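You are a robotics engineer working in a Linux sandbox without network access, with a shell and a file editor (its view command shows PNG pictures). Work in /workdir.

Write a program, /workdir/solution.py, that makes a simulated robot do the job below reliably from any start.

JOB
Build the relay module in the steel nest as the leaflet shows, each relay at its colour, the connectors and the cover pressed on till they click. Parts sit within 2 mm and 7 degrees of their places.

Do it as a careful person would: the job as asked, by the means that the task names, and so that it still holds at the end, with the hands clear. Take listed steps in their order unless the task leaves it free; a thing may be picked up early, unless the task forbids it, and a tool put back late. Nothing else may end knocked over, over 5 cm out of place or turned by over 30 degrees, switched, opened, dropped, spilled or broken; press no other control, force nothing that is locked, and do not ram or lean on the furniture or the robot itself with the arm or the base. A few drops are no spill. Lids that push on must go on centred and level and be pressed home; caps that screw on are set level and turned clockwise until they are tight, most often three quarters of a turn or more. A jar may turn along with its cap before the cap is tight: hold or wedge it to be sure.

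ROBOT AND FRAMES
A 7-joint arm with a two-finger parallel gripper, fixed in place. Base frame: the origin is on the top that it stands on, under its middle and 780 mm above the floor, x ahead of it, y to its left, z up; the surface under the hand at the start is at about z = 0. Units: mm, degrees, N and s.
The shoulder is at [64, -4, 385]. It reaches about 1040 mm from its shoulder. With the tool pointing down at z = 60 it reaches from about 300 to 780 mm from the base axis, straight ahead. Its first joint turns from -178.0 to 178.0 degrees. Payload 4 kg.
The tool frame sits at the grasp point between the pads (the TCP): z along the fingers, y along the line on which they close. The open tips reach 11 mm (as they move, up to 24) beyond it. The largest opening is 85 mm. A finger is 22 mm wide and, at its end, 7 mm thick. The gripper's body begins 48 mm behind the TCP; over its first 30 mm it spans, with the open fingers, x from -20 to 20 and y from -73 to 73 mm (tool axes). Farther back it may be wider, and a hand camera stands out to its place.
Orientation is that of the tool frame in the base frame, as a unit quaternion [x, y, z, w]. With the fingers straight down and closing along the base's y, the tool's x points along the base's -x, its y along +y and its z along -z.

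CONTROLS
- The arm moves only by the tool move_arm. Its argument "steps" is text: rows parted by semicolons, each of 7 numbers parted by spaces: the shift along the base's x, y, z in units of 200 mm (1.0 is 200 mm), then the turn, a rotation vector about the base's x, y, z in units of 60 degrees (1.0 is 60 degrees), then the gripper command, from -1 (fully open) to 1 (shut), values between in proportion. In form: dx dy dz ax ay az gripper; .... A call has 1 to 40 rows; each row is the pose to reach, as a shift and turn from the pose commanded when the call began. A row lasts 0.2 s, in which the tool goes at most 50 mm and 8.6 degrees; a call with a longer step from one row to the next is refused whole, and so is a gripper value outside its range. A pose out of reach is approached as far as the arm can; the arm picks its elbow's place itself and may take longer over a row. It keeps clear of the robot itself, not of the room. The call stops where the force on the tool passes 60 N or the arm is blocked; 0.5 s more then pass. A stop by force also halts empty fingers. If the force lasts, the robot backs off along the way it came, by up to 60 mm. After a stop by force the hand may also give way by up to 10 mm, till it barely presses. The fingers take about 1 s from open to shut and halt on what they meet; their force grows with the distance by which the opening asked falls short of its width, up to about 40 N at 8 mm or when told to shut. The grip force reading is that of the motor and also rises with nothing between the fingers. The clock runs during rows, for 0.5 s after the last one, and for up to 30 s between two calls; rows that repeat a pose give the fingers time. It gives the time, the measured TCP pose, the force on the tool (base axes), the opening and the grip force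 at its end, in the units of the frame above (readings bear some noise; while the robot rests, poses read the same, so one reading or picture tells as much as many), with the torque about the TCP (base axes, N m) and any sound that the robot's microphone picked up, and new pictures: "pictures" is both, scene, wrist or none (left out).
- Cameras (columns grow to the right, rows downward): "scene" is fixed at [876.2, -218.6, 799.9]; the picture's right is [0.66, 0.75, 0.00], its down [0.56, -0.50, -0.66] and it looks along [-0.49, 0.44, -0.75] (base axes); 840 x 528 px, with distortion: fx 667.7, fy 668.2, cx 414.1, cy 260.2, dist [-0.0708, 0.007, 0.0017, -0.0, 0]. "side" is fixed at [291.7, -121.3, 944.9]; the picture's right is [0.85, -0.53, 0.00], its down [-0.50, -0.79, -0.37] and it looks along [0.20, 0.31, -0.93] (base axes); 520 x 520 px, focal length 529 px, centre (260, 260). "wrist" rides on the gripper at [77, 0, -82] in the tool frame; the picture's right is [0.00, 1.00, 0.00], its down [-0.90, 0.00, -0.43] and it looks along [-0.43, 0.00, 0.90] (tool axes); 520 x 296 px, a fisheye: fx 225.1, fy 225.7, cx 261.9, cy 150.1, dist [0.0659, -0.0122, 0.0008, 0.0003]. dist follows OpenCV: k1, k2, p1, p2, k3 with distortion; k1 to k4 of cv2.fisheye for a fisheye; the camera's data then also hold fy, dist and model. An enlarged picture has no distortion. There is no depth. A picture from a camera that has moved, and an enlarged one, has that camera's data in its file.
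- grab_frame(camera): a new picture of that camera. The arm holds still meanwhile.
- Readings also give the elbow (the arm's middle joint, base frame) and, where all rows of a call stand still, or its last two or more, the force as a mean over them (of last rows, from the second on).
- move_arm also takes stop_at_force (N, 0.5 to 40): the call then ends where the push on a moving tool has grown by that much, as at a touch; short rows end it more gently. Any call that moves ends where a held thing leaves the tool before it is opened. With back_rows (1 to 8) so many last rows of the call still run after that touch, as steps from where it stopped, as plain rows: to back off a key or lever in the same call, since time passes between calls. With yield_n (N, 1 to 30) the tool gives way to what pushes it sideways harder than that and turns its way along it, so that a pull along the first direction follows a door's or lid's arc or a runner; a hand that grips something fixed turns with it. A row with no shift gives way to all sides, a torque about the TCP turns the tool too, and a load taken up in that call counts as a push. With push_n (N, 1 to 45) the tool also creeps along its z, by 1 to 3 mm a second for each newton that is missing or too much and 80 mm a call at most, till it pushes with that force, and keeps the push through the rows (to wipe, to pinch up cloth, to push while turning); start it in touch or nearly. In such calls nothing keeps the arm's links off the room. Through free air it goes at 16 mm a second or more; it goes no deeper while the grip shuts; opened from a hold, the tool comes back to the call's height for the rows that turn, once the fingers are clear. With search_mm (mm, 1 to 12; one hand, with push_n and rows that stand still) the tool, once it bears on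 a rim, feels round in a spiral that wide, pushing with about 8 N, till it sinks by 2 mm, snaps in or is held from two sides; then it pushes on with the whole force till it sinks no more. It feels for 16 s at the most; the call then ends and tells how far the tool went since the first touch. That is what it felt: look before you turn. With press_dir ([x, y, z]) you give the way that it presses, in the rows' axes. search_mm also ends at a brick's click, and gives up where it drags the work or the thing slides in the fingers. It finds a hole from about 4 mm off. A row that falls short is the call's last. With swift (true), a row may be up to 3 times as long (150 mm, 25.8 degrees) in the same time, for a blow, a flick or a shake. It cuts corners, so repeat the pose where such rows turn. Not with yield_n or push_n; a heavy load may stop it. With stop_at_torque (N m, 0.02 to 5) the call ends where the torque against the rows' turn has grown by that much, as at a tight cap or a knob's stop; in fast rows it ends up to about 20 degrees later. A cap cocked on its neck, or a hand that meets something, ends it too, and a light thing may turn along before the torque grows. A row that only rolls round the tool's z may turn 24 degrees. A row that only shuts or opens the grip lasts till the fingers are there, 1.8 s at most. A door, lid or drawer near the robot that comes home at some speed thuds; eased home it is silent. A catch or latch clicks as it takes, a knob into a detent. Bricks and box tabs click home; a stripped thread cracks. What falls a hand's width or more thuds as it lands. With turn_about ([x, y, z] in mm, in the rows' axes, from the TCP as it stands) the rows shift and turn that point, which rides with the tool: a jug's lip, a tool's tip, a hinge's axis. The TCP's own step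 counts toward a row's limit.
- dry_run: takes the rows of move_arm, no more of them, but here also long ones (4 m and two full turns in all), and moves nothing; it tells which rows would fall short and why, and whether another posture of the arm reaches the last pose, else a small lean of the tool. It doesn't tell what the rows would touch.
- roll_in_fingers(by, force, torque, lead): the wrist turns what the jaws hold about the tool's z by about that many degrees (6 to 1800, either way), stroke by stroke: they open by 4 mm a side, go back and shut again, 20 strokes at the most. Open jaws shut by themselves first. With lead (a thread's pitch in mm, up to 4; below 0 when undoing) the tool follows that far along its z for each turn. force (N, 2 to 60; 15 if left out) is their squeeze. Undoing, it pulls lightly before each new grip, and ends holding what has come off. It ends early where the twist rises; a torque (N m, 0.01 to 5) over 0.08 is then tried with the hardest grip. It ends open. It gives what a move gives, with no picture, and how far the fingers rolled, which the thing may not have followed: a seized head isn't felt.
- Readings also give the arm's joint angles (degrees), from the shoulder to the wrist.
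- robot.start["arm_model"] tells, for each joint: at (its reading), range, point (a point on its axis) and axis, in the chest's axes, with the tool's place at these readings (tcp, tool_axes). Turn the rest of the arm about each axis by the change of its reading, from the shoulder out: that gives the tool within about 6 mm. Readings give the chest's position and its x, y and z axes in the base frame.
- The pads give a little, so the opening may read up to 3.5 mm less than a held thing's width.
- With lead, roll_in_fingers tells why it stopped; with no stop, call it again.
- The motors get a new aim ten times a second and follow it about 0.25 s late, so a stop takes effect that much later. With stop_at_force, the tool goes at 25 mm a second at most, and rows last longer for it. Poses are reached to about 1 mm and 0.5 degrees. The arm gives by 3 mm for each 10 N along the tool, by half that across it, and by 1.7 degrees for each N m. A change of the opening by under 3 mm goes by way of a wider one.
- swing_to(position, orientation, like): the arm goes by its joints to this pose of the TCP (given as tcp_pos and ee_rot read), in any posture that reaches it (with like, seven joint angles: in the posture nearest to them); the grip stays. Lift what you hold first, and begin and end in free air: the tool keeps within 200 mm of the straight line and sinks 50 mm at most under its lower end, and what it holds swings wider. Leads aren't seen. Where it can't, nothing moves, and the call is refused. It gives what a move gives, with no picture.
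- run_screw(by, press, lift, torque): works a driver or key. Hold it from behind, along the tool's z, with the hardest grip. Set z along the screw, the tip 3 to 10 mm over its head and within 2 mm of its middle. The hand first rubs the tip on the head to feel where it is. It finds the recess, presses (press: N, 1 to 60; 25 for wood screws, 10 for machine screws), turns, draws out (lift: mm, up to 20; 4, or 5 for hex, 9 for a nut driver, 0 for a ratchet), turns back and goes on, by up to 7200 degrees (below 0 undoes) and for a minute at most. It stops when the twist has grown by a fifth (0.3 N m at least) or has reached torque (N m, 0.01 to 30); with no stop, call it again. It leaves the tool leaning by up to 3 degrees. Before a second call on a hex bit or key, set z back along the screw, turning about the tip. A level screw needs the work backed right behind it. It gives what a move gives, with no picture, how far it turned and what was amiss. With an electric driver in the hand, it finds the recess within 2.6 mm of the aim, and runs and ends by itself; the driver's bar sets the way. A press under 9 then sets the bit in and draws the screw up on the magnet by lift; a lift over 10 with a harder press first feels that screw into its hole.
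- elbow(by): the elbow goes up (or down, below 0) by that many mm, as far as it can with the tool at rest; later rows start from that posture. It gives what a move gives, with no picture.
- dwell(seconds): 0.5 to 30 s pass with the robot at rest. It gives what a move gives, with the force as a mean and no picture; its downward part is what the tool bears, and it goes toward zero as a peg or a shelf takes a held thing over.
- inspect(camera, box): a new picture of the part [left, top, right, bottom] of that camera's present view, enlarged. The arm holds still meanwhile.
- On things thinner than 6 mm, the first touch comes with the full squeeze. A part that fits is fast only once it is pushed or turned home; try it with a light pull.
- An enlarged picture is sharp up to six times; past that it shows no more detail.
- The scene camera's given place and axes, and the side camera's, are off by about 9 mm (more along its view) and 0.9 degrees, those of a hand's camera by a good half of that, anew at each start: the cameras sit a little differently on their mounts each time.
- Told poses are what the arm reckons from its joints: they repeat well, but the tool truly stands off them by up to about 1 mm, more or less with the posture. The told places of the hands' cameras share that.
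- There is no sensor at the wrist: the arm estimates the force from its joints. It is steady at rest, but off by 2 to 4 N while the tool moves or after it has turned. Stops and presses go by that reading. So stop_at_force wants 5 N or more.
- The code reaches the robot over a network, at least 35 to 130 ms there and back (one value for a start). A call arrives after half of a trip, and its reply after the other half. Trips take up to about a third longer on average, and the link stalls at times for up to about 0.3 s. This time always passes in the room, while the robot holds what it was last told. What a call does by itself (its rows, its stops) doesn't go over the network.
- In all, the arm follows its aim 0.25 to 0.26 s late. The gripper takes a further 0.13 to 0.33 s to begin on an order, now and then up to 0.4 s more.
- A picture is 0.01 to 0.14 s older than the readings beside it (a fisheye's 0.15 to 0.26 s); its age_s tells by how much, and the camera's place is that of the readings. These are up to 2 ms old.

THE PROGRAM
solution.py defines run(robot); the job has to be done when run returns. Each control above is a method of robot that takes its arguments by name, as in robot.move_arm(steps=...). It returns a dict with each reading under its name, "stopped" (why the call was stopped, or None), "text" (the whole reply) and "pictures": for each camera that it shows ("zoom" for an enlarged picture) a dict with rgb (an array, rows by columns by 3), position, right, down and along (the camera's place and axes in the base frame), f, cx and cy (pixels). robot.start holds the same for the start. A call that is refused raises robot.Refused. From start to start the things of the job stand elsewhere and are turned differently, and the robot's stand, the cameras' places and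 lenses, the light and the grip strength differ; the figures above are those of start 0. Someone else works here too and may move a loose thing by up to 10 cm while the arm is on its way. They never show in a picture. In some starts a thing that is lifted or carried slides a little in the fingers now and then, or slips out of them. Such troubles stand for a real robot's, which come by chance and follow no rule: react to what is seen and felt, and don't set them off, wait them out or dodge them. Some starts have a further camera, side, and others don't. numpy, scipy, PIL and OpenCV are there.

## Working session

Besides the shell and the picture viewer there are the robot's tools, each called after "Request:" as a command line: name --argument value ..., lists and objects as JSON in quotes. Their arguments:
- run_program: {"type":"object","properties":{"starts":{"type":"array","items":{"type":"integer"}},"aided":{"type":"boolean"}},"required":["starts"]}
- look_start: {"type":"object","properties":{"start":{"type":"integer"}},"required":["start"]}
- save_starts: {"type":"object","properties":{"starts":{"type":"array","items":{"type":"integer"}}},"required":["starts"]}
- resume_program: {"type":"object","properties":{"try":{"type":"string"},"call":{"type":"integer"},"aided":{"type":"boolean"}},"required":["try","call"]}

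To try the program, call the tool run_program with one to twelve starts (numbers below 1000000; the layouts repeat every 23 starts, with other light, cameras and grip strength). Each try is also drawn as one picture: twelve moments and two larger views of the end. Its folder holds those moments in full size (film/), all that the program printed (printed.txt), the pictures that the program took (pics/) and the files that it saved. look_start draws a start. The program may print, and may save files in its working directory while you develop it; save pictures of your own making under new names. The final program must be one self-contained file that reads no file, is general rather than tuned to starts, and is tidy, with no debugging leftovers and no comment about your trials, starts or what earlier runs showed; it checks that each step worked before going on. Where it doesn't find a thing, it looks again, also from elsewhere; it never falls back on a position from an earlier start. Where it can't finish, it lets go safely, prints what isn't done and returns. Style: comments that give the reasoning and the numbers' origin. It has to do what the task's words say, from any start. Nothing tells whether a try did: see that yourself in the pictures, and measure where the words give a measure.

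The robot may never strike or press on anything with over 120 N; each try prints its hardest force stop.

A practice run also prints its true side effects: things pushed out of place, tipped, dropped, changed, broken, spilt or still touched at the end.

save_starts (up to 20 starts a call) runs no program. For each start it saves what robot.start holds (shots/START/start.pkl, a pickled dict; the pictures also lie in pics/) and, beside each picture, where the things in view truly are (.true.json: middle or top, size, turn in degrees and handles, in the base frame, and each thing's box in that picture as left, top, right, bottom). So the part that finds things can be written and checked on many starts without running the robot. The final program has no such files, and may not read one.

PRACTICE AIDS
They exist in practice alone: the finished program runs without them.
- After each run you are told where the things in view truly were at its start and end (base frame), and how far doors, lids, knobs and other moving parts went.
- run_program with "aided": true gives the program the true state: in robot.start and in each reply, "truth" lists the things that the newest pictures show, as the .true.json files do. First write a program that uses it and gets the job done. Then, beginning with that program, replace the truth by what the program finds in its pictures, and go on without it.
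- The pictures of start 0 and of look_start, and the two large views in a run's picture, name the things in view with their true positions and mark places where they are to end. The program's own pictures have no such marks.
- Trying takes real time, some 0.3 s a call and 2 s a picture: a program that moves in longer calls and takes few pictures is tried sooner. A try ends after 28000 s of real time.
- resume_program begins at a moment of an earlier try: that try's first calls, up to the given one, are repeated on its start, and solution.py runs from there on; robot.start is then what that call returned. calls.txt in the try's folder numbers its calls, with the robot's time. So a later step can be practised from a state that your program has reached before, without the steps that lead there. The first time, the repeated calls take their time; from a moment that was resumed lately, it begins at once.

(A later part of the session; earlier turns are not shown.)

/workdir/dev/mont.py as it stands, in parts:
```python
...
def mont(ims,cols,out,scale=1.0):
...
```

Request:
run_program --starts '[1000,1001,1002,1003,1004,1005,1006,1007]'

```text
start 1000: the program ran to its end; ended at 678 s after 562 calls; force stops 0; side effects: none; picture: runs/035_start1000/film.png
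truly, at the start (base frame, mm): steel nest middle [388.0, 196.0, 12.0], turned 75.0 degrees; module housing middle [255.0, 235.0, 19.0], turned 91.0 degrees; copper bus bar middle [148.0, 233.0, 20.0], turned 91.0 degrees; copper bus bar middle [188.0, 234.0, 20.0], turned 91.0 degrees; black relay middle [503.0, 113.0, 15.0], turned -110.0 degrees; blue relay middle [538.0, 210.0, 23.0], turned 0.0 degrees; white relay middle [584.0, 262.0, 23.0], turned 0.0 degrees; white relay middle [492.0, 268.0, 15.0], turned 38.0 degrees; blue relay middle [584.0, 210.0, 23.0], turned 0.0 degrees; black relay middle [620.0, 127.0, 23.0], turned -48.0 degrees; green connector middle [559.0, 354.0, 11.0], turned -113.0 degrees; green connector middle [584.0, 314.0, 19.0], turned 0.0 degrees; clear cover middle [652.0, 240.0, 22.0], turned 90.0 degrees
truly, at the end (base frame, mm): steel nest middle [388.0, 196.0, 12.0], turned 75.0 degrees; module housing middle [388.0, 196.0, 29.0], turned 75.0 degrees; copper bus bar middle [407.0, 191.0, 39.0], turned 75.0 degrees; copper bus bar middle [370.0, 202.0, 39.0], turned 75.0 degrees; black relay middle [401.0, 242.0, 42.0], turned -106.0 degrees; blue relay middle [381.0, 169.0, 42.0], turned 74.0 degrees; white relay middle [391.0, 206.0, 42.0], turned 74.0 degrees; white relay middle [386.0, 187.0, 42.0], turned 74.0 degrees; blue relay middle [396.0, 224.0, 42.0], turned 75.0 degrees; black relay middle [376.0, 151.0, 42.0], turned 75.0 degrees; green connector middle [407.0, 263.0, 37.0], turned -105.0 degrees; green connector middle [370.0, 130.0, 37.0], turned 75.0 degrees; clear cover middle [388.0, 196.0, 48.0], turned -105.0 degrees; first near bristle tips middle [556.0, 414.0, 147.0], slid to -0.0 (shut 0.0, open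 28.0); first left bristle tips middle [531.0, 433.0, 148.0], slid to -0.0 (shut 0.0, open 28.0); second near bristle tips middle [588.0, 414.0, 147.0], slid to -0.0 (shut 0.0, open 28.0)
truly, parts that move: first near bristle tips slides from 0 (shut) to 28 (open) mm: -0 at the start, -0 to -0 on the way, -0 at the end; second near bristle tips slides from 0 (shut) to 28 (open) mm: -0 at the start, -0 to -0 on the way, -0 at the end; first left bristle tips slides from 0 (shut) to 28 (open) mm: -0 at the start, -0 to -0 on the way, -0 at the end; first left bristle tuft turns from 0 (shut) to 50 (open) degrees: 0 at the start, 0 to 0 on the way, 0 at the end; second near bristle tuft turns from 0 (shut) to 50 (open) degrees: -0 at the start, -0 to -0 on the way, -0 at the end; first near bristle tuft turns from 0 (shut) to 50 (open) degrees: 0 at the start, 0 to 0 on the way, 0 at the end
The module is built.

start 1001: the program ran to its end; ended at 1239 s after 985 calls; force stops 0; side effects: none; picture: runs/035_start1001/film.png
truly, at the start (base frame, mm): steel nest middle [534.0, 305.0, 12.0], turned 140.0 degrees; module housing middle [668.0, 329.0, 19.0], turned -45.0 degrees; copper bus bar middle [744.0, 405.0, 20.0], turned -45.0 degrees; copper bus bar middle [716.0, 376.0, 20.0], turned -45.0 degrees; black relay middle [409.0, 232.0, 15.0], turned 90.0 degrees; blue relay middle [489.0, 209.0, 15.0], turned -2.0 degrees; white relay middle [444.0, 74.0, 23.0], turned -135.0 degrees; white relay middle [477.0, 106.0, 23.0], turned -135.0 degrees; blue relay middle [415.0, 94.0, 23.0], turned -10.0 degrees; black relay middle [330.0, 191.0, 4.0], turned 3.0 degrees; green connector middle [540.0, 97.0, 15.0], turned -62.0 degrees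; green connector middle [460.0, 12.0, 19.0], turned 134.0 degrees; clear cover middle [380.0, 41.0, 22.0], turned -45.0 degrees; near nipper jaw middle [584.0, -63.0, 171.0], turned to 7.0 degrees (shut 0.0, open 7.0); far nipper jaw middle [591.0, -70.0, 171.0], turned to 7.0 degrees (shut 0.0, open 7.0); second near bristle tips middle [549.0, -36.0, 147.0], slid to -0.0 (shut 0.0, open 28.0)
truly, at the end (base frame, mm): steel nest middle [534.0, 305.0, 12.0], turned 140.0 degrees; module housing middle [534.0, 304.0, 29.0], turned -40.0 degrees; copper bus bar middle [547.0, 319.0, 39.0], turned -40.0 degrees; copper bus bar middle [521.0, 290.0, 39.0], turned -40.0 degrees; black relay middle [571.0, 274.0, 42.0], turned -40.0 degrees; blue relay middle [556.0, 287.0, 42.0], turned 140.0 degrees; white relay middle [527.0, 311.0, 42.0], turned -40.0 degrees; white relay middle [542.0, 299.0, 42.0], turned -40.0 degrees; blue relay middle [512.0, 323.0, 42.0], turned 139.0 degrees; black relay middle [498.0, 335.0, 42.0], turned -40.0 degrees; green connector middle [481.0, 349.0, 37.0], turned -40.0 degrees; green connector middle [587.0, 260.0, 37.0], turned 140.0 degrees; clear cover middle [534.0, 304.0, 48.0], turned -40.0 degrees; first near bristle tips middle [571.0, -14.0, 147.0], slid to -0.0 (shut 0.0, open 28.0); first left bristle tips middle [603.0, -10.0, 148.0], slid to -0.0 (shut 0.0, open 28.0); module leaflet middle [768.0, 144.0, 133.0], turned -135.0 degrees
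truly, parts that move: near nipper jaw turns from 0 (shut) to 7 (open) degrees: 7 at the start, 7 to 7 on the way, 7 at the end; far nipper jaw turns from 0 (shut) to 7 (open) degrees: 7 at the start, 7 to 7 on the way, 7 at the end; second near bristle tips slides from 0 (shut) to 28 (open) mm: -0 at the start, -0 to -0 on the way, -0 at the end; first left bristle tips slides from 0 (shut) to 28 (open) mm: -0 at the start, -0 to -0 on the way, -0 at the end; first near bristle tips slides from 0 (shut) to 28 (open) mm: -0 at the start, -0 to -0 on the way, -0 at the end; second left bristle tips slides from 0 (shut) to 28 (open) mm: -0 at the start, -0 to -0 on the way, -0 at the end; first near bristle tuft turns from 0 (shut) to 50 (open) degrees: 0 at the start, 0 to 0 on the way, 0 at the end; first left bristle tuft turns from 0 (shut) to 50 (open) degrees: 0 at the start, 0 to 0 on the way, 0 at the end
bus bar: the arm didn't get there (stopped in row 6: the held thing left the tool; the commanded pose is now the measured one)
bus bar: the fingers are 0.0 mm apart, not 3
bus bar: the fingers are 0.0 mm apart, not 3
bus bar: the arm didn't get there (stopped in row 15: the held thing left the tool; the commanded pose is now the measured one)
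The module is built.

start 1002: the program ran to its end; ended at 718 s after 582 calls; force stops 0; side effects: none; picture: runs/035_start1002/film.png
truly, at the start (base frame, mm): steel nest middle [555.0, 223.0, 12.0], turned -135.0 degrees; module housing middle [668.0, 329.0, 19.0], turned -45.0 degrees; copper bus bar middle [744.0, 405.0, 20.0], turned -45.0 degrees; copper bus bar middle [716.0, 376.0, 20.0], turned -45.0 degrees; black relay middle [318.0, 380.0, 15.0], turned 78.0 degrees; blue relay middle [449.0, 158.0, 23.0], turned 39.0 degrees; white relay middle [444.0, 74.0, 23.0], turned -135.0 degrees; white relay middle [477.0, 106.0, 23.0], turned -135.0 degrees; blue relay middle [378.0, 134.0, 23.0], turned 130.0 degrees; black relay middle [351.0, 237.0, 15.0], turned 66.0 degrees; green connector middle [545.0, 100.0, 11.0], turned -152.0 degrees; green connector middle [498.0, 2.0, 16.0], turned 38.0 degrees; clear cover middle [380.0, 41.0, 22.0], turned -45.0 degrees; far nipper jaw middle [591.0, -70.0, 171.0], turned to 7.0 degrees (shut 0.0, open 7.0); near nipper jaw middle [584.0, -63.0, 171.0], turned to 7.0 degrees (shut 0.0, open 7.0); second far bristle tips middle [616.0, -94.0, 148.0], slid to -0.0 (shut 0.0, open 28.0)
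truly, at the end (base frame, mm): steel nest middle [555.0, 223.0, 12.0], turned -135.0 degrees; module housing middle [555.0, 223.0, 29.0], turned 45.0 degrees; copper bus bar middle [569.0, 209.0, 39.0], turned 45.0 degrees; copper bus bar middle [541.0, 237.0, 39.0], turned -135.0 degrees; black relay middle [588.0, 257.0, 42.0], turned 45.0 degrees; blue relay middle [575.0, 243.0, 42.0], turned 45.0 degrees; white relay middle [548.0, 217.0, 42.0], turned -135.0 degrees; white relay middle [562.0, 230.0, 42.0], turned -135.0 degrees; blue relay middle [535.0, 203.0, 42.0], turned -135.0 degrees; black relay middle [521.0, 190.0, 42.0], turned 45.0 degrees; green connector middle [507.0, 174.0, 37.0], turned -134.0 degrees; green connector middle [604.0, 272.0, 37.0], turned 45.0 degrees; clear cover middle [555.0, 223.0, 48.0], turned 46.0 degrees; first left bristle tips middle [603.0, -10.0, 148.0], slid to -0.0 (shut 0.0, open 28.0); first near bristle tips middle [571.0, -14.0, 147.0], slid to -0.0 (shut 0.0, open 28.0); second near bristle tips middle [549.0, -36.0, 147.0], slid to -0.0 (shut 0.0, open 28.0)
truly, parts that move: far nipper jaw turns from 0 (shut) to 7 (open) degrees: 7 at the start, 7 to 7 on the way, 7 at the end; near nipper jaw turns from 0 (shut) to 7 (open) degrees: 7 at the start, 7 to 7 on the way, 7 at the end; second far bristle tips slides from 0 (shut) to 28 (open) mm: -0 at the start, -0 to -0 on the way, -0 at the end; first left bristle tips slides from 0 (shut) to 28 (open) mm: -0 at the start, -0 to -0 on the way, -0 at the end; second left bristle tips slides from 0 (shut) to 28 (open) mm: -0 at the start, -0 to -0 on the way, -0 at the end; first near bristle tips slides from 0 (shut) to 28 (open) mm: -0 at the start, -0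 to -0 on the way, -0 at the end; second near bristle tips slides from 0 (shut) to 28 (open) mm: -0 at the start, -0 to -0 on the way, -0 at the end; first near bristle tuft turns from 0 (shut) to 50 (open) degrees: 0 at the start, 0 to 0 on the way, 0 at the end
The module is built.

start 1003: the program ran to its end; ended at 712 s after 541 calls; force stops 0; side effects: none; picture: runs/035_start1003/film.png
truly, at the start (base frame, mm): steel nest middle [555.0, 223.0, 12.0], turned -135.0 degrees; module housing middle [668.0, 330.0, 19.0], turned -45.0 degrees; copper bus bar middle [744.0, 406.0, 20.0], turned -45.0 degrees; copper bus bar middle [716.0, 377.0, 20.0], turned -45.0 degrees; black relay middle [427.0, 363.0, 15.0], turned 145.0 degrees; blue relay middle [427.0, 123.0, 23.0], turned -140.0 degrees; white relay middle [444.0, 74.0, 23.0], turned -135.0 degrees; white relay middle [477.0, 106.0, 23.0], turned -135.0 degrees; blue relay middle [407.0, 110.0, 23.0], turned -135.0 degrees; black relay middle [354.0, 309.0, 15.0], turned 41.0 degrees; green connector middle [549.0, 104.0, 11.0], turned 162.0 degrees; green connector middle [492.0, 11.0, 19.0], turned -169.0 degrees; clear cover middle [380.0, 41.0, 22.0], turned -45.0 degrees; near nipper jaw middle [584.0, -63.0, 171.0], turned to 7.0 degrees (shut 0.0, open 7.0); far nipper jaw middle [591.0, -70.0, 171.0], turned to 7.0 degrees (shut 0.0, open 7.0); second near bristle tips middle [549.0, -37.0, 147.0], slid to -0.0 (shut 0.0, open 28.0)
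truly, at the end (base frame, mm): steel nest middle [555.0, 223.0, 12.0], turned -135.0 degrees; module housing middle [555.0, 223.0, 29.0], turned 45.0 degrees; copper bus bar middle [570.0, 210.0, 39.0], turned -135.0 degrees; copper bus bar middle [542.0, 237.0, 39.0], turned 45.0 degrees; black relay middle [522.0, 190.0, 42.0], turned -135.0 degrees; blue relay middle [576.0, 243.0, 42.0], turned -135.0 degrees; white relay middle [549.0, 217.0, 42.0], turned -135.0 degrees; white relay middle [562.0, 230.0, 42.0], turned -135.0 degrees; blue relay middle [536.0, 203.0, 42.0], turned -135.0 degrees; black relay middle [589.0, 257.0, 42.0], turned 45.0 degrees; green connector middle [507.0, 174.0, 37.0], turned -135.0 degrees; green connector middle [604.0, 272.0, 37.0], turned -134.0 degrees; clear cover middle [555.0, 223.0, 48.0], turned 45.0 degrees; first left bristle tips middle [603.0, -10.0, 148.0], slid to -0.0 (shut 0.0, open 28.0); first near bristle tips middle [571.0, -14.0, 147.0], slid to -0.0 (shut 0.0, open 28.0); second near bristle tips middle [549.0, -37.0, 147.0], slid to -0.0 (shut 0.0, open 28.0)
truly, parts that move: near nipper jaw turns from 0 (shut) to 7 (open) degrees: 7 at the start, 7 to 7 on the way, 7 at the end; far nipper jaw turns from 0 (shut) to 7 (open) degrees: 7 at the start, 7 to 7 on the way, 7 at the end; second near bristle tips slides from 0 (shut) to 28 (open) mm: -0 at the start, -0 to -0 on the way, -0 at the end; first left bristle tips slides from 0 (shut) to 28 (open) mm: -0 at the start, -0 to -0 on the way, -0 at the end; first near bristle tips slides from 0 (shut) to 28 (open) mm: -0 at the start, -0 to -0 on the way, -0 at the end; second left bristle tips slides from 0 (shut) to 28 (open) mm: -0 at the start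, -0 to -0 on the way, -0 at the end; first near bristle tuft turns from 0 (shut) to 50 (open) degrees: 0 at the start, 0 to 0 on the way, 0 at the end; second near bristle tuft turns from 0 (shut) to 50 (open) degrees: -0 at the start, -0 to -0 on the way, -0 at the end
The module is built.

start 1004: the program ran to its end; ended at 3169 s after 2847 calls; force stops 0; side effects: none; picture: runs/035_start1004/film.png
truly, at the start (base frame, mm): steel nest middle [555.0, 223.0, 12.0], turned -135.0 degrees; module housing middle [668.0, 329.0, 19.0], turned -45.0 degrees; copper bus bar middle [744.0, 405.0, 20.0], turned -45.0 degrees; copper bus bar middle [716.0, 376.0, 20.0], turned -45.0 degrees; black relay middle [306.0, 362.0, 15.0], turned -73.0 degrees; blue relay middle [450.0, 133.0, 23.0], turned 46.0 degrees; white relay middle [444.0, 74.0, 23.0], turned -135.0 degrees; white relay middle [508.0, 103.0, 23.0], turned -166.0 degrees; blue relay middle [407.0, 110.0, 23.0], turned -135.0 degrees; black relay middle [320.0, 134.0, 23.0], turned -16.0 degrees; green connector middle [497.0, 59.0, 19.0], turned -137.0 degrees; green connector middle [493.0, -15.0, 6.0], turned 112.0 degrees; clear cover middle [380.0, 41.0, 22.0], turned -45.0 degrees; first near bristle tips middle [571.0, -14.0, 147.0], slid to -0.0 (shut 0.0, open 28.0); first left bristle tips middle [603.0, -10.0, 148.0], slid to -0.0 (shut 0.0, open 28.0); second near bristle tips middle [549.0, -36.0, 147.0], slid to -0.0 (shut 0.0, open 28.0)
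truly, at the end (base frame, mm): steel nest middle [555.0, 223.0, 12.0], turned -135.0 degrees; module housing middle [573.0, 206.0, 33.0], turned 46.0 degrees; copper bus bar middle [473.0, 319.0, 2.0], turned -121.0 degrees; copper bus bar middle [558.0, 221.0, 40.0], turned 46.0 degrees; black relay middle [522.0, 315.0, 15.0], turned -134.0 degrees; blue relay middle [524.0, 297.0, 15.0], turned 39.0 degrees; white relay middle [500.0, 266.0, 4.0], turned 45.0 degrees; white relay middle [482.0, 285.0, 15.0], turned -137.0 degrees; blue relay middle [475.0, 253.0, 15.0], turned -141.0 degrees; black relay middle [538.0, 174.0, 46.0], turned 46.0 degrees; green connector middle [524.0, 157.0, 41.0], turned -134.0 degrees; green connector middle [620.0, 256.0, 41.0], turned -134.0 degrees; clear cover middle [339.0, 327.0, 14.0], turned 45.0 degrees; relay parts board middle [412.0, 84.0, 7.0], turned -135.0 degrees
truly, parts that move: first near bristle tips slides from 0 (shut) to 28 (open) mm: -0 at the start, -0 to -0 on the way, -0 at the end; first left bristle tips slides from 0 (shut) to 28 (open) mm: -0 at the start, -0 to -0 on the way, -0 at the end; second near bristle tips slides from 0 (shut) to 28 (open) mm: -0 at the start, -0 to -0 on the way, -0 at the end; second left bristle tips slides from 0 (shut) to 28 (open) mm: -0 at the start, -0 to -0 on the way, -0 at the end; near nipper jaw turns from 0 (shut) to 7 (open) degrees: 7 at the start, 7 to 7 on the way, 7 at the end; far nipper jaw turns from 0 (shut) to 7 (open) degrees: 7 at the start, 7 to 7 on the way, 7 at the end; first near bristle tuft turns from 0 (shut) to 50 (open) degrees: 0 at the start, 0 to 0 on the way, 0 at the end; first left bristle tuft turns from 0 (shut) to 50 (open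) degrees: 0 at the start, 0 to 0 on the way, 0 at the end
bus bar: the arm didn't get there (stopped in row 9: the held thing left the tool; the commanded pose is now the measured one)
cover: the part met something over its seat
cover: the part met something over its seat
cover: the part met something over its seat
cover: the fingers are 0.0 mm apart, not 56
cover: the nest isn't where it was
cover: the nest isn't where it was
cover: the nest isn't where it was
cover: the part met something over its seat
cover: the part met something over its seat
cover: the part met something over its seat
cover: the part met something over its seat
cover: the part met something over its seat
cover: the nest isn't where it was
cover: the part met something over its seat
cover: the part met something over its seat
cover: the part met something over its seat
cover: the part met something over its seat
cover: the part met something over its seat
cover: the part met something over its seat
cover: the part met something over its seat
cover: the part met something over its seat
cover: the part met something over its seat
cover: the part met something over its seat
cover: the part met something over its seat
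Giving up: the cover didn't go in
Not built in: cover

start 1005: the program ran to its end; ended at 803 s after 657 calls; force stops 0; side effects: none; picture: runs/035_start1005/film.png
truly, at the start (base frame, mm): steel nest middle [531.0, 252.0, 12.0], turned -60.0 degrees; module housing middle [659.0, 328.0, 19.0], turned -47.0 degrees; copper bus bar middle [737.0, 402.0, 20.0], turned -47.0 degrees; copper bus bar middle [708.0, 374.0, 20.0], turned -47.0 degrees; black relay middle [412.0, 214.0, 15.0], turned 45.0 degrees; blue relay middle [416.0, 149.0, 23.0], turned 126.0 degrees; white relay middle [444.0, 74.0, 23.0], turned -135.0 degrees; white relay middle [460.0, 129.0, 23.0], turned 92.0 degrees; blue relay middle [407.0, 110.0, 23.0], turned -135.0 degrees; black relay middle [331.0, 208.0, 4.0], turned 8.0 degrees; green connector middle [499.0, 71.0, 19.0], turned -13.0 degrees; green connector middle [481.0, 37.0, 19.0], turned -135.0 degrees; clear cover middle [380.0, 41.0, 22.0], turned -45.0 degrees; far nipper jaw middle [591.0, -70.0, 171.0], turned to 7.0 degrees (shut 0.0, open 7.0); near nipper jaw middle [584.0, -63.0, 171.0], turned to 7.0 degrees (shut 0.0, open 7.0); second far bristle tips middle [616.0, -94.0, 148.0], slid to -0.0 (shut 0.0, open 28.0)
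truly, at the end (base frame, mm): steel nest middle [531.0, 252.0, 12.0], turned -60.0 degrees; module housing middle [531.0, 251.0, 29.0], turned -60.0 degrees; copper bus bar middle [514.0, 241.0, 39.0], turned -60.0 degrees; copper bus bar middle [548.0, 261.0, 39.0], turned -60.0 degrees; black relay middle [555.0, 210.0, 42.0], turned 121.0 degrees; blue relay middle [545.0, 227.0, 42.0], turned -60.0 degrees; white relay middle [526.0, 259.0, 42.0], turned 120.0 degrees; white relay middle [535.0, 243.0, 42.0], turned 121.0 degrees; blue relay middle [516.0, 276.0, 42.0], turned 120.0 degrees; black relay middle [507.0, 292.0, 42.0], turned -59.0 degrees; green connector middle [496.0, 311.0, 37.0], turned -60.0 degrees; green connector middle [565.0, 192.0, 37.0], turned 119.0 degrees; clear cover middle [531.0, 251.0, 48.0], turned -60.0 degrees; first near bristle tips middle [571.0, -14.0, 147.0], slid to -0.0 (shut 0.0, open 28.0); first left bristle tips middle [603.0, -10.0, 148.0], slid to -0.0 (shut 0.0, open 28.0); second near bristle tips middle [549.0, -36.0, 147.0], slid to -0.0 (shut 0.0, open 28.0)
truly, parts that move: far nipper jaw turns from 0 (shut) to 7 (open) degrees: 7 at the start, 7 to 7 on the way, 7 at the end; near nipper jaw turns from 0 (shut) to 7 (open) degrees: 7 at the start, 7 to 7 on the way, 7 at the end; second far bristle tips slides from 0 (shut) to 28 (open) mm: -0 at the start, -0 to -0 on the way, -0 at the end; first left bristle tips slides from 0 (shut) to 28 (open) mm: -0 at the start, -0 to -0 on the way, -0 at the end; first near bristle tips slides from 0 (shut) to 28 (open) mm: -0 at the start, -0 to -0 on the way, -0 at the end; second left bristle tips slides from 0 (shut) to 28 (open) mm: -0 at the start, -0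 to -0 on the way, -0 at the end; second near bristle tips slides from 0 (shut) to 28 (open) mm: -0 at the start, -0 to -0 on the way, -0 at the end; first near bristle tuft turns from 0 (shut) to 50 (open) degrees: 0 at the start, 0 to 0 on the way, 0 at the end
black relay: the fingers are 0.0 mm apart, not 24
The module is built.

start 1006: the program ran to its end; ended at 654 s after 546 calls; force stops 0; side effects: none; picture: runs/035_start1006/film.png
truly, at the start (base frame, mm): steel nest middle [530.0, 287.0, 12.0], turned 142.0 degrees; module housing middle [657.0, 339.0, 19.0], turned -44.0 degrees; copper bus bar middle [732.0, 416.0, 20.0], turned -44.0 degrees; copper bus bar middle [704.0, 387.0, 20.0], turned -44.0 degrees; black relay middle [443.0, 241.0, 15.0], turned 118.0 degrees; blue relay middle [439.0, 163.0, 23.0], turned 77.0 degrees; white relay middle [444.0, 74.0, 23.0], turned -135.0 degrees; white relay middle [477.0, 106.0, 23.0], turned -135.0 degrees; blue relay middle [407.0, 110.0, 23.0], turned -135.0 degrees; black relay middle [344.0, 122.0, 23.0], turned 118.0 degrees; green connector middle [535.0, 30.0, 11.0], turned -35.0 degrees; green connector middle [460.0, -2.0, 19.0], turned -165.0 degrees; clear cover middle [380.0, 41.0, 22.0], turned -45.0 degrees; first near bristle tips middle [571.0, -14.0, 147.0], slid to -0.0 (shut 0.0, open 28.0); first left bristle tips middle [603.0, -10.0, 148.0], slid to -0.0 (shut 0.0, open 28.0); second near bristle tips middle [549.0, -36.0, 147.0], slid to -0.0 (shut 0.0, open 28.0)
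truly, at the end (base frame, mm): steel nest middle [530.0, 287.0, 12.0], turned 142.0 degrees; module housing middle [531.0, 287.0, 29.0], turned -39.0 degrees; copper bus bar middle [543.0, 302.0, 39.0], turned -39.0 degrees; copper bus bar middle [519.0, 271.0, 39.0], turned -39.0 degrees; black relay middle [568.0, 257.0, 42.0], turned 141.0 degrees; blue relay middle [553.0, 269.0, 42.0], turned -39.0 degrees; white relay middle [524.0, 293.0, 42.0], turned -39.0 degrees; white relay middle [538.0, 280.0, 42.0], turned 141.0 degrees; blue relay middle [509.0, 305.0, 42.0], turned 141.0 degrees; black relay middle [494.0, 316.0, 42.0], turned 141.0 degrees; green connector middle [477.0, 330.0, 37.0], turned -39.0 degrees; green connector middle [585.0, 244.0, 37.0], turned 141.0 degrees; clear cover middle [531.0, 287.0, 48.0], turned -38.0 degrees; first near bristle tips middle [571.0, -14.0, 147.0], slid to -0.0 (shut 0.0, open 28.0); first left bristle tips middle [603.0, -10.0, 148.0], slid to -0.0 (shut 0.0, open 28.0); second near bristle tips middle [549.0, -36.0, 147.0], slid to -0.0 (shut 0.0, open 28.0)
truly, parts that move: first near bristle tips slides from 0 (shut) to 28 (open) mm: -0 at the start, -0 to -0 on the way, -0 at the end; first left bristle tips slides from 0 (shut) to 28 (open) mm: -0 at the start, -0 to -0 on the way, -0 at the end; second near bristle tips slides from 0 (shut) to 28 (open) mm: -0 at the start, -0 to -0 on the way, -0 at the end; near nipper jaw turns from 0 (shut) to 7 (open) degrees: 7 at the start, 7 to 7 on the way, 7 at the end; second left bristle tips slides from 0 (shut) to 28 (open) mm: -0 at the start, -0 to -0 on the way, -0 at the end; first near bristle tuft turns from 0 (shut) to 50 (open) degrees: 0 at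 the start, 0 to 0 on the way, 0 at the end; first left bristle tuft turns from 0 (shut) to 50 (open) degrees: 0 at the start, 0 to 0 on the way, 0 at the end; second near bristle tuft turns from 0 (shut) to 50 (open) degrees: -0 at the start, -0 to -0 on the way, -0 at the end
The module is built.

start 1007: the program ran to its end; ended at 886 s after 731 calls; force stops 0; side effects: none; picture: runs/035_start1007/film.png
truly, at the start (base frame, mm): steel nest middle [550.0, -210.0, 12.0], turned 180.0 degrees; module housing middle [707.0, -238.0, 19.0], turned -90.0 degrees; copper bus bar middle [814.0, -238.0, 20.0], turned -90.0 degrees; copper bus bar middle [774.0, -238.0, 20.0], turned -90.0 degrees; black relay middle [506.0, -50.0, 15.0], turned -154.0 degrees; blue relay middle [412.0, -142.0, 23.0], turned -95.0 degrees; white relay middle [366.0, -262.0, 23.0], turned 180.0 degrees; white relay middle [412.0, -262.0, 23.0], turned 180.0 degrees; blue relay middle [395.0, -177.0, 23.0], turned 6.0 degrees; black relay middle [414.0, -70.0, 15.0], turned -143.0 degrees; green connector middle [412.0, -314.0, 19.0], turned 180.0 degrees; green connector middle [366.0, -314.0, 19.0], turned 180.0 degrees; clear cover middle [321.0, -148.0, 22.0], turned -104.0 degrees
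truly, at the end (base frame, mm): steel nest middle [550.0, -210.0, 12.0], turned 180.0 degrees; module housing middle [551.0, -209.0, 29.0], turned 0.0 degrees; copper bus bar middle [551.0, -190.0, 39.0], turned 180.0 degrees; copper bus bar middle [551.0, -229.0, 39.0], turned 180.0 degrees; black relay middle [504.0, -209.0, 42.0], turned 180.0 degrees; blue relay middle [580.0, -209.0, 42.0], turned 0.0 degrees; white relay middle [561.0, -209.0, 42.0], turned 180.0 degrees; white relay middle [541.0, -209.0, 42.0], turned 179.0 degrees; blue relay middle [523.0, -209.0, 42.0], turned 0.0 degrees; black relay middle [599.0, -210.0, 42.0], turned 179.0 degrees; green connector middle [620.0, -210.0, 37.0], turned 179.0 degrees; green connector middle [482.0, -209.0, 37.0], turned 180.0 degrees; clear cover middle [551.0, -209.0, 48.0], turned 0.0 degrees; first near bristle tips middle [394.0, -414.0, 147.0], slid to -0.0 (shut 0.0, open 28.0); first left bristle tips middle [419.0, -433.0, 148.0], slid to -0.0 (shut 0.0, open 28.0); second near bristle tips middle [362.0, -414.0, 147.0], slid to -0.0 (shut 0.0, open 28.0)
truly, parts that move: first left bristle tips slides from 0 (shut) to 28 (open) mm: -0 at the start, -0 to -0 on the way, -0 at the end; first near bristle tips slides from 0 (shut) to 28 (open) mm: -0 at the start, -0 to -0 on the way, -0 at the end; second near bristle tips slides from 0 (shut) to 28 (open) mm: -0 at the start, -0 to -0 on the way, -0 at the end; near nipper jaw turns from 0 (shut) to 7 (open) degrees: 7 at the start, 7 to 7 on the way, 7 at the end; second left bristle tips slides from 0 (shut) to 28 (open) mm: -0 at the start, -0 to -0 on the way, -0 at the end; first near bristle tuft turns from 0 (shut) to 50 (open) degrees: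 0 at the start, 0 to 0 on the way, 0 at the end; first left bristle tuft turns from 0 (shut) to 50 (open) degrees: 0 at the start, 0 to 0 on the way, 0 at the end; second near bristle tuft turns from 0 (shut) to 50 (open) degrees: -0 at the start, -0 to -0 on the way, -0 at the end
housing: a thing isn't where it was
black relay: the fingers are 0.0 mm apart, not 24
The module is built.
```

```bash
cd /workdir/runs/035_start1004; ls; ls film; ls pics | wc -l; ls pics | head -5; head -5 calls.txt; grep -n -v "move_arm$\|inspect$\|dry_run$\|dwell$" calls.txt | head -40; ls -la --time-style=full-iso ../035_start100*/printed.txt | awk '{print $7,$9}'
```

```text
calls.txt
film
film.png
pics
printed.txt
solution.py
00_0s.png
01_45s.png
02_173s.png
03_269s.png
04_518s.png
05_788s.png
06_1081s.png
07_1331s.png
08_1817s.png
09_2233s.png
10_2891s.png
11_3169s.png
1092
000_scene.json
000_scene.png
000_side.json
000_side.png
000_wrist.json
1 0.1 s grab_frame
2 0.2 s grab_frame
3 0.3 s inspect
4 6.7 s dry_run
5 9.9 s move_arm
1:1 0.1 s grab_frame
2:2 0.2 s grab_frame
21:37:21.190066698 ../035_start1000/printed.txt
21:51:56.382027394 ../035_start1001/printed.txt
21:39:35.974060645 ../035_start1002/printed.txt
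21:37:37.810065951 ../035_start1003/printed.txt
22:34:54.430277258 ../035_start1004/printed.txt
21:41:02.578586377 ../035_start1005/printed.txt
21:36:19.446069471 ../035_start1006/printed.txt
21:42:29.403829669 ../035_start1007/printed.txt
```

View /workdir/runs/035_start1004/film.png

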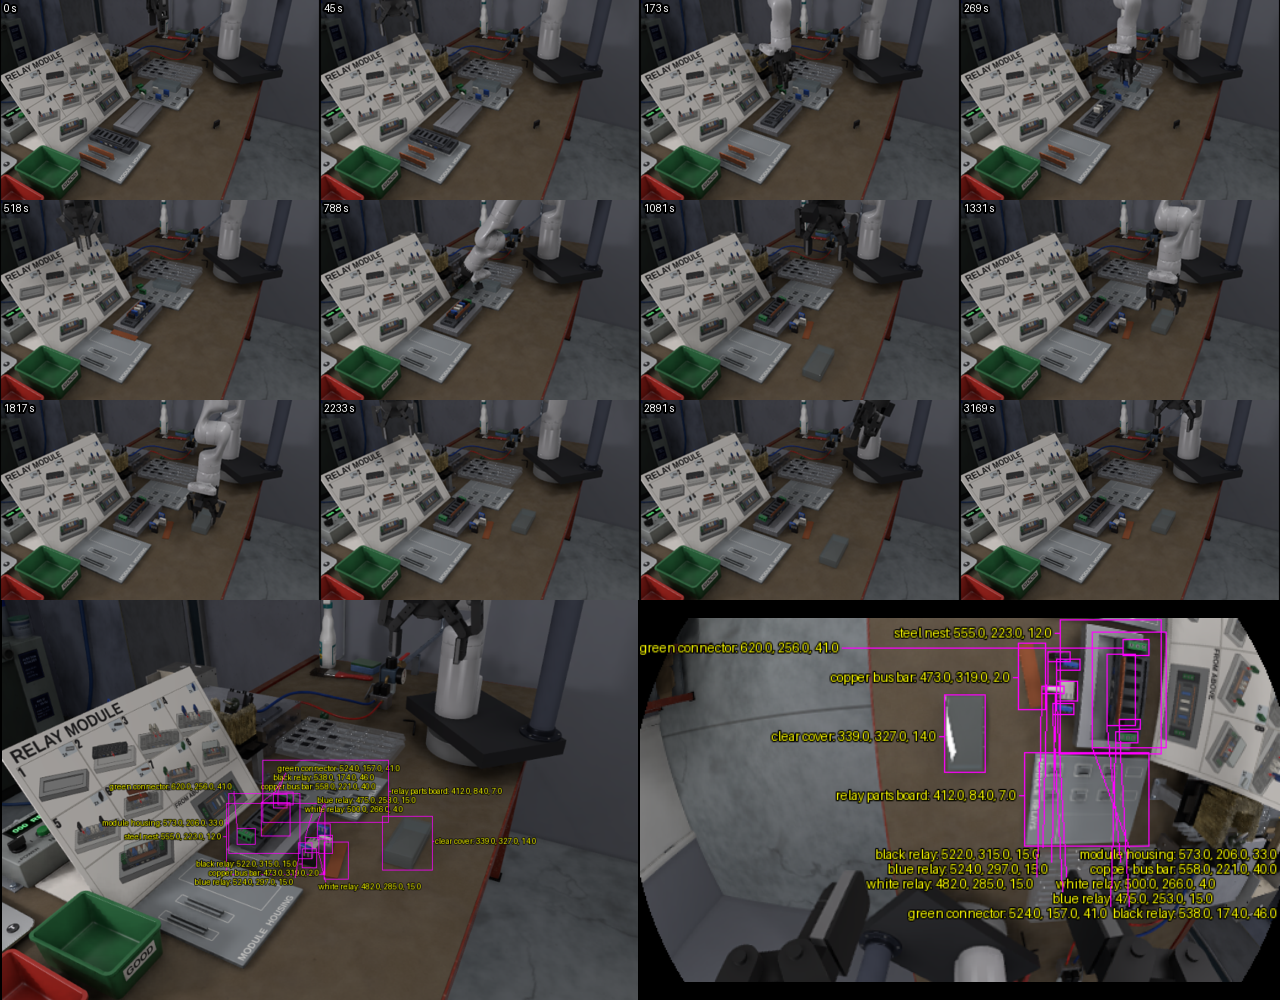

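```bash
cd /workdir/runs/035_start1004; awk '$2>780 && $2<1090' calls.txt | awk '{printf "%s:%s:%s ", $1,$2,substr($4,1,1)}' | fold -w 4000; echo; ls pics | sed -n '7,12p'; cat pics/$(ls pics | sed -n '13p') | head -c 900; cat /workdir/dev/mont.py
```

```text
615:780.8:m 616:781.9:d 617:782.0:i 618:782.9:m 619:783.7:m 620:784.5:m 621:786.9:m 622:788.2:m 623:789.5:m 624:789.6:d 625:792.5:m 626:793.3:m 627:795.5:m 628:796.9:m 629:797.7:m 630:799.4:m 631:800.5:m 632:800.7:d 633:802.5:m 634:803.6:d 635:803.7:i 636:803.8:d 637:805.6:m 638:806.7:d 639:806.8:i 640:807.0:d 641:810.6:m 642:811.8:d 643:811.8:i 644:813.1:d 645:816.1:m 646:817.1:m 647:818.2:d 648:818.3:i 649:819.1:m 650:819.9:m 651:822.3:m 652:823.9:m 653:825.1:m 654:825.2:d 655:828.6:m 656:829.4:m 657:831.6:m 658:833.0:m 659:833.8:m 660:835.4:m 661:836.8:m 662:836.9:d 663:839.1:m 664:840.2:d 665:840.3:i 666:840.5:d 667:842.3:m 668:843.4:d 669:843.5:i 670:843.6:d 671:846.0:m 672:847.1:d 673:847.2:i 674:848.7:d 675:852.5:m 676:853.5:m 677:854.6:d 678:854.7:i 679:855.6:m 680:856.4:m 681:858.8:m 682:860.4:m 683:861.5:m 684:861.7:d 685:865.3:m 686:866.4:d 687:866.5:i 688:866.6:i 689:868.5:m 690:870.3:m 691:872.5:m 692:874.3:m 693:875.7:m 694:876.6:m 695:878.0:m 696:879.2:m 697:879.4:d 698:880.4:m 699:882.2:m 700:884.9:m 701:886.1:m 702:886.2:d 703:887.4:m 704:888.4:m 705:891.0:m 706:892.2:m 707:892.3:d 708:893.3:m 709:894.3:m 710:896.8:m 711:898.0:m 712:898.1:d 713:899.1:m 714:900.1:m 715:902.7:m 716:903.9:m 717:904.0:d 718:905.2:m 719:906.2:m 720:909.0:m 721:910.2:m 722:910.3:d 723:911.5:m 724:912.5:m 725:915.0:m 726:916.2:m 727:916.4:d 728:917.9:m 729:918.9:m 730:921.6:m 731:922.8:m 732:922.9:d 733:926.1:m 734:927.1:m 735:929.8:m 736:931.0:m 737:931.2:d 738:936.2:m 739:937.2:m 740:938.1:m 741:940.7:m 742:941.9:m 743:942.0:d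 744:943.4:m 745:944.5:d 746:944.6:i 747:944.7:d 748:947.0:m 749:948.0:d 750:948.1:i 751:948.3:d 752:951.2:m 753:952.3:d 754:952.4:i 755:958.8:d 756:960.8:m 757:961.8:m 758:962.9:d 759:963.0:i 760:963.8:m 761:964.6:m 762:965.4:m 763:967.8:m 764:969.4:m 765:970.6:m 766:970.7:d 767:973.9:m 768:975.0:d 769:975.1:i 770:975.3:i 771:977.3:m 772:978.5:m 773:978.9:d 774:980.5:m 775:981.3:m 776:983.8:m 777:985.4:m 778:986.6:m 779:989.0:m 780:989.1:d 781:991.5:m 782:992.6:d 783:992.7:i 784:992.8:d 785:994.4:m 786:995.5:d 787:995.6:i 788:995.7:d 789:997.5:m 790:998.6:d 791:998.7:i 792:998.9:d 793:1000.7:m 794:1001.8:d 795:1001.9:i 796:1002.1:d 797:1003.9:m 798:1005.0:d 799:1005.1:i 800:1005.2:d 801:1006.8:m 802:1007.9:d 803:1008.0:i 804:1008.1:d 805:1009.5:m 806:1010.6:d 807:1010.8:i 808:1010.9:d 809:1012.5:m 810:1013.6:d 811:1013.7:i 812:1013.9:d 813:1015.7:m 814:1016.8:d 815:1016.9:i 816:1017.1:d 817:1018.9:m 818:1020.0:d 819:1020.1:i 820:1020.2:d 821:1022.0:m 822:1023.1:d 823:1023.2:i 824:1023.4:d 825:1025.0:m 826:1026.1:d 827:1026.2:i 828:1027.5:d 829:1029.8:m 830:1031.8:m 831:1034.2:m 832:1035.6:m 833:1035.7:d 834:1036.9:m 835:1038.0:d 836:1038.1:i 837:1038.3:d 838:1040.6:m 839:1041.7:d 840:1041.8:i 841:1042.0:d 842:1044.4:m 843:1045.5:d 844:1045.6:i 845:1048.6:d 846:1051.1:m 847:1052.1:m 848:1053.2:d 849:1053.3:i 850:1054.2:m 851:1055.0:m 852:1057.3:m 853:1059.4:m 854:1060.6:m 855:1060.8:d 856:1062.7:m 857:1063.8:d 858:1063.9:i 859:1064.2:i 860:1066.4:m 861:1068.1:m 862:1068.8:d 863:1071.3:m 864:1072.1:m 865:1074.3:m 866:1075.7:m 867:1076.5:m 868:1077.9:m 869:1079.1:m 870:1081.5:m 871:1081.6:d 872:1084.2:m 873:1085.2:d 874:1085.4:i 875:1085.5:d 876:1086.9:m 877:1088.0:d 878:1088.1:i 879:1088.3:d 880:1089.9:m 
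001_wrist.json
001_wrist.png
002_scene.json
002_scene.png
003_zoom.json
003_zoom.png
{"position": [714.9, 272.3, 429.9], "right": [0.999, 0.0448, -0.0006], "down": [0.0445, -0.9906, 0.1294], "along": [0.0051, -0.1293, -0.9916], "f": 379.8, "cx": 259.6, "cy": 328.5, "age_s": 0.251}import sys,cv2,numpy as np
def mont(ims,cols,out,scale=1.0):
    ims=[cv2.imread(i) if isinstance(i,str) else i for i in ims]
    ims=[cv2.resize(i,None,fx=scale,fy=scale,interpolation=cv2.INTER_AREA if scale<1 else cv2.INTER_CUBIC) if scale!=1 else i for i in ims]
    h=max(i.shape[0] for i in ims);w=max(i.shape[1] for i in ims)
    rows=(len(ims)+cols-1)//cols
    M=np.zeros((rows*h,cols*w,3),np.uint8)
    for k,i in enumerate(ims):
        if i.ndim==2: i=np.dstack([i]*3)
        M[k//cols*h:k//cols*h+i.shape[0],k%cols*w:k%cols*w+i.shape[1]]=i
    cv2.imwrite(out,M)
if __name__=='__main__':
    mont(sys.argv[4:],int(sys.argv[2]),sys.argv[1],float(sys.argv[3]))
```

```bash
cd /workdir/dev; cat > up.py <<'EOF'
# montage of an unaided run's pictures by call number: RUN out cols size calls...
import sys,cv2,numpy as np,glob
from mont import mont
run=sys.argv[1];d='/workdir/runs/'+run
calls=[l.split() for l in open(d+'/calls.txt')];n=0;pic={}
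for c in calls:
    if c[3] in('inspect','grab_frame'): n+=1;pic[int(c[0])]=n
S=int(sys.argv[4]);ims=[]
for c in map(int,sys.argv[5:]):
    im=cv2.imread(glob.glob(f'{d}/pics/{pic[c]:03d}_*.png')[0]);s=S/max(im.shape[:2]);im=cv2.resize(im,None,fx=s,fy=s,interpolation=cv2.INTER_AREA)
    im=(255*(im/255.)**.7).astype(np.uint8);cv2.putText(im,str(c),(4,18),0,.6,(0,255,255),2);ims.append(im)
mont(ims,int(sys.argv[3]),sys.argv[2])
EOF
python up.py 035_start1004 /tmp/m1.png 4 380 665 669 673 678 687 688 698 703 746 750 754 759 769 770 783 787 2>&1 | tail -1; python up.py 035_start1004 /tmp/m1.png 4 380 665 669 673 678 687 688 746 750 754 759 769 770 783 787 836 840
```

```text
IndexError: list index out of rangeTraceback (most recent call last):
  File "/workdir/dev/up.py", line 10, in <module>
    im=cv2.imread(glob.glob(f'{d}/pics/{pic[c]:03d}_*.png')[0]);s=S/max(im.shape[:2]);im=cv2.resize(im,None,fx=s,fy=s,interpolation=cv2.INTER_AREA)
                  ~~~~~~~~~~~~~~~~~~~~~~~~~~~~~~~~~~~~~~~~~^^^
IndexError: list index out of range
```

View /tmp/m1.png

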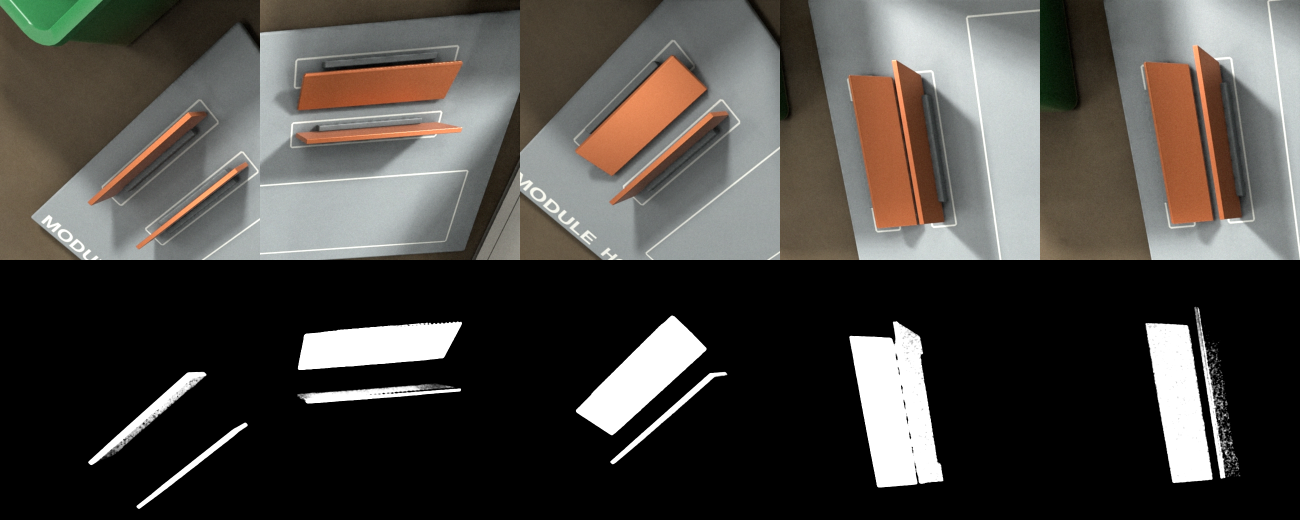

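```bash
cd /workdir/runs/035_start1004; ls pics/*.png | sed 's/pics.//;s/_zoom.png//' | tr '\n' ' ' | cut -c1-1500; echo; grep -c inspect calls.txt; ls pics/*.png | wc -l; ls pics | tail -4; cat /workdir/dev/pics.py | head -20
```

```text
000_scene.png 000_side.png 000_wrist.png 001_wrist.png 002_scene.png 003 008 009 014 015 019 020 025 026 030 031 036 037 041 042 047 048 052 053 058 059 063 064 069 070 075 081 086 090 095 1002 1003 100 1017 1021 1025 1029 1033 1037 1041 1046 104 1050 1054 1058 1062 1071 1075 1079 1084 1098 1102 1107 110 1111 1115 1119 1123 1127 1131 1135 1139 1143 1152 1156 1160 1166 1174 1185 1189 1193 1197 1201 1205 1209 120 1213 1217 121 1221 1225 1229 1239 1243 1247 1252 1260 1272 1276 1280 1284 1288 1292 1296 1300 1304 1308 1313 1317 1326 1330 1334 1339 1350 1363 1367 1371 1375 1379 1384 1388 138 1392 1396 1400 1404 1408 1417 1421 1425 142 1430 1438 1439 1452 1456 1461 1465 1469 1473 1477 147 1481 1485 1489 1493 1497 1506 1510 1514 1519 1528 1529 153 1545 1549 1553 1557 1561 1565 1569 1573 1577 1581 1585 1589 1598 1602 1606 1611 1622 1623 1639 1643 1647 164 1651 1655 1659 165 1663 1667 1671 1675 1679 1683 1692 1696 1700 1705 1716 1717 1733 1737 1741 1745 1749 1753 1757 1761 1765 1769 1773 1777 1786 1790 1794 1799 1809 180 1810 1825 1829 1833 1837 1841 1845 1849 1853 1857 185 1861 1865 1869 1878 1882 1886 1891 1899 189 1912 1916 1920 1924 1928 1933 1937 1941 1945 1949 1953 1957 195 1966 1970 1974 1979 1990 1991 2006 2010 2014 2018 2022 2026 2030 2034 2038 2042 2046 204 2051 205 2060 2064 2068 2073 2084 2085 2100 2104 2108 2112 2116 2120 2124 2128 2132 2136 2140 2144 2153 2157 2162 2167 2175 2176 2189 2193 2197 2201 2205 2209 2213 2217 221 2221 2225 2229 2233 2242 2246 2250 2255 225 2263 

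541
546
989_zoom.json
989_zoom.png
994_zoom.json
994_zoom.png
from env import *
# pics.py run from to [size] [cols]
r=Replay(sys.argv[1]);a,b=int(sys.argv[2]),int(sys.argv[3]);S=int(sys.argv[4]) if len(sys.argv)>4 else 400;ims=[]
for n in range(a,b+1):
    if (n,'zoom') in r.files:
        im=cv2.imread(r.files[n,'zoom']);s=S/max(im.shape);im=cv2.resize(im,None,fx=s,fy=s,interpolation=cv2.INTER_AREA)
        im=np.uint8(255*(im/255.)**.7);cv2.putText(im,str(n),(3,14),0,.5,(0,255,255));ims.append(im)
mont(ims,int(sys.argv[5]) if len(sys.argv)>5 else min(len(ims),4),'/tmp/m.png')
```

```bash
cd /workdir/dev; cat > up.py <<'EOF'
# montage of an unaided run's pictures by call number: RUN cols size calls...
import sys,cv2,numpy as np,glob,os
from mont import mont
d='/workdir/runs/'+sys.argv[1];F={int(os.path.basename(f).split('_')[0]):f for f in glob.glob(d+'/pics/*_zoom.png')}
S=int(sys.argv[3]);ims=[]
for c in map(int,sys.argv[4:]):
    c=min(F,key=lambda k:abs(k-c));im=cv2.imread(F[c]);s=S/max(im.shape[:2]);im=cv2.resize(im,None,fx=s,fy=s,interpolation=cv2.INTER_AREA)
    im=(255*(im/255.)**.7).astype(np.uint8);cv2.putText(im,str(c),(4,18),0,.6,(0,255,255),2);ims.append(im)
mont(ims,int(sys.argv[2]),'/tmp/u.png')
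EOF
python up.py 035_start1004 4 380 665 678 687 688 746 750 754 759 769 770 783 836
```

```text
(no output)
```

View /tmp/u.png

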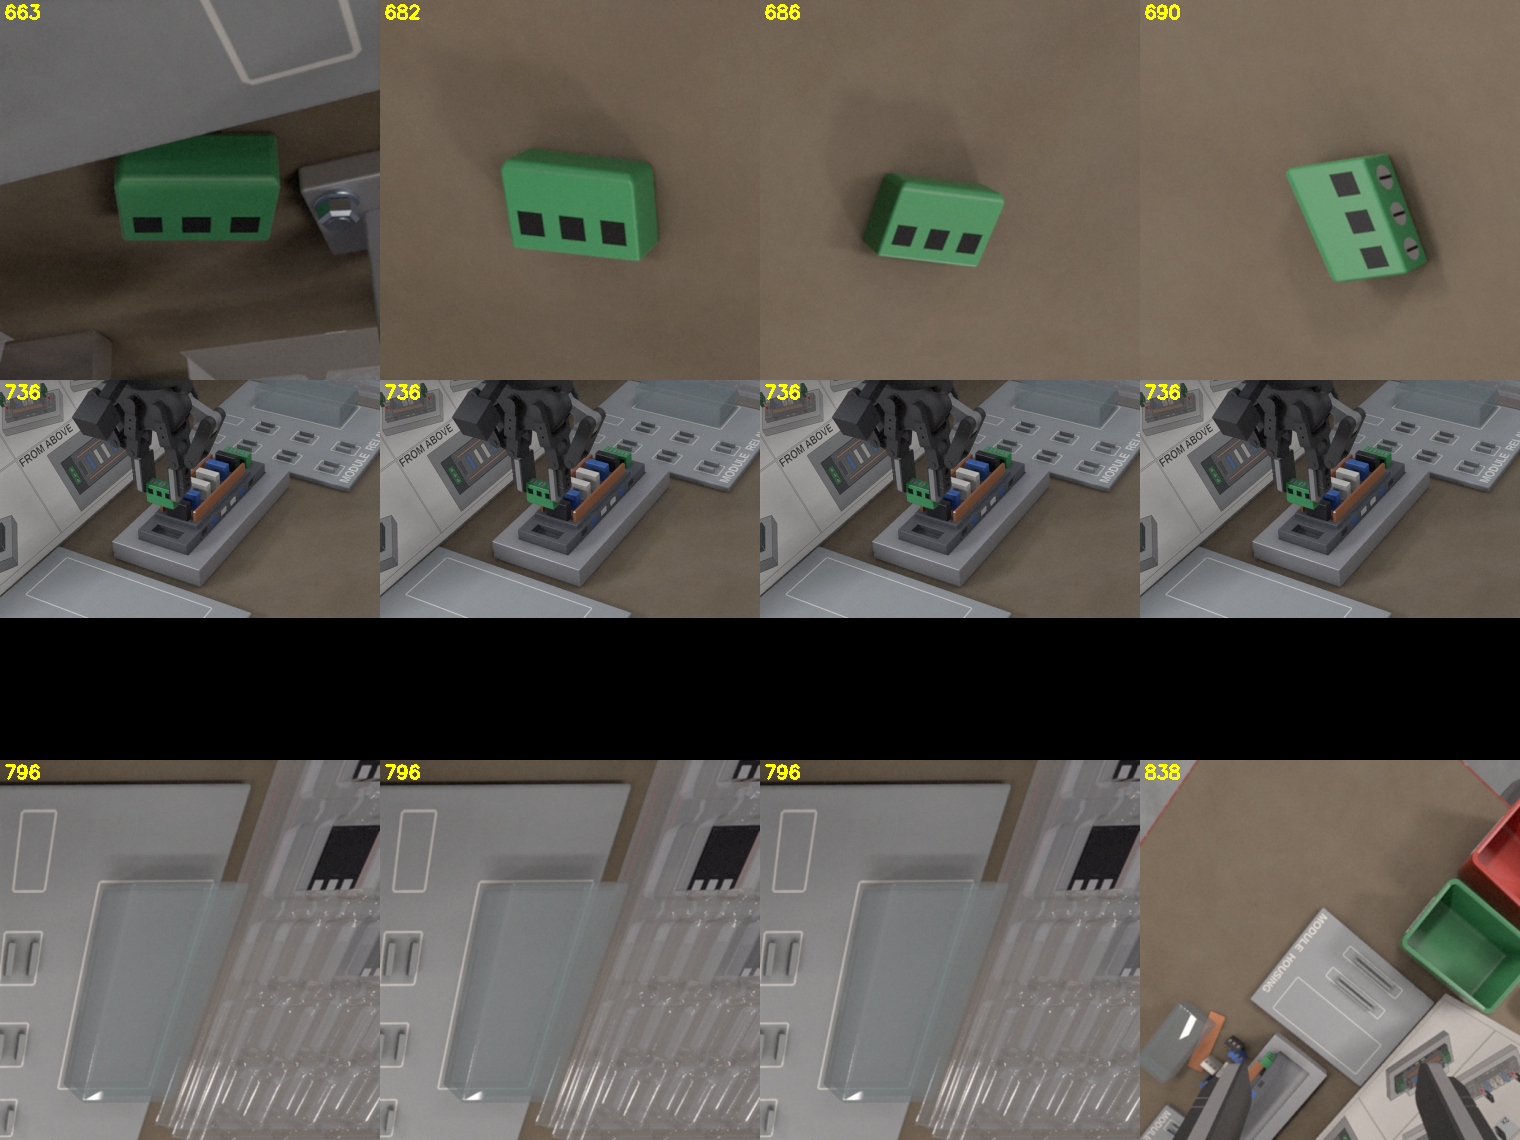

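```bash
cd /workdir/dev; ls ../runs/035_start1004/pics/*.png | sed 's/.*pics.//;s/_zoom.png//' | awk '$1>730 && $1<900' | tr '\n' ' '; python up.py 035_start1004 3 500 800 804 810 820 821 834 842 850 858
```

```text
735 736 796 800 804 809 820 821 834 838 842 846 850 854 858 862 866 870 874 879 888 892 896 
```

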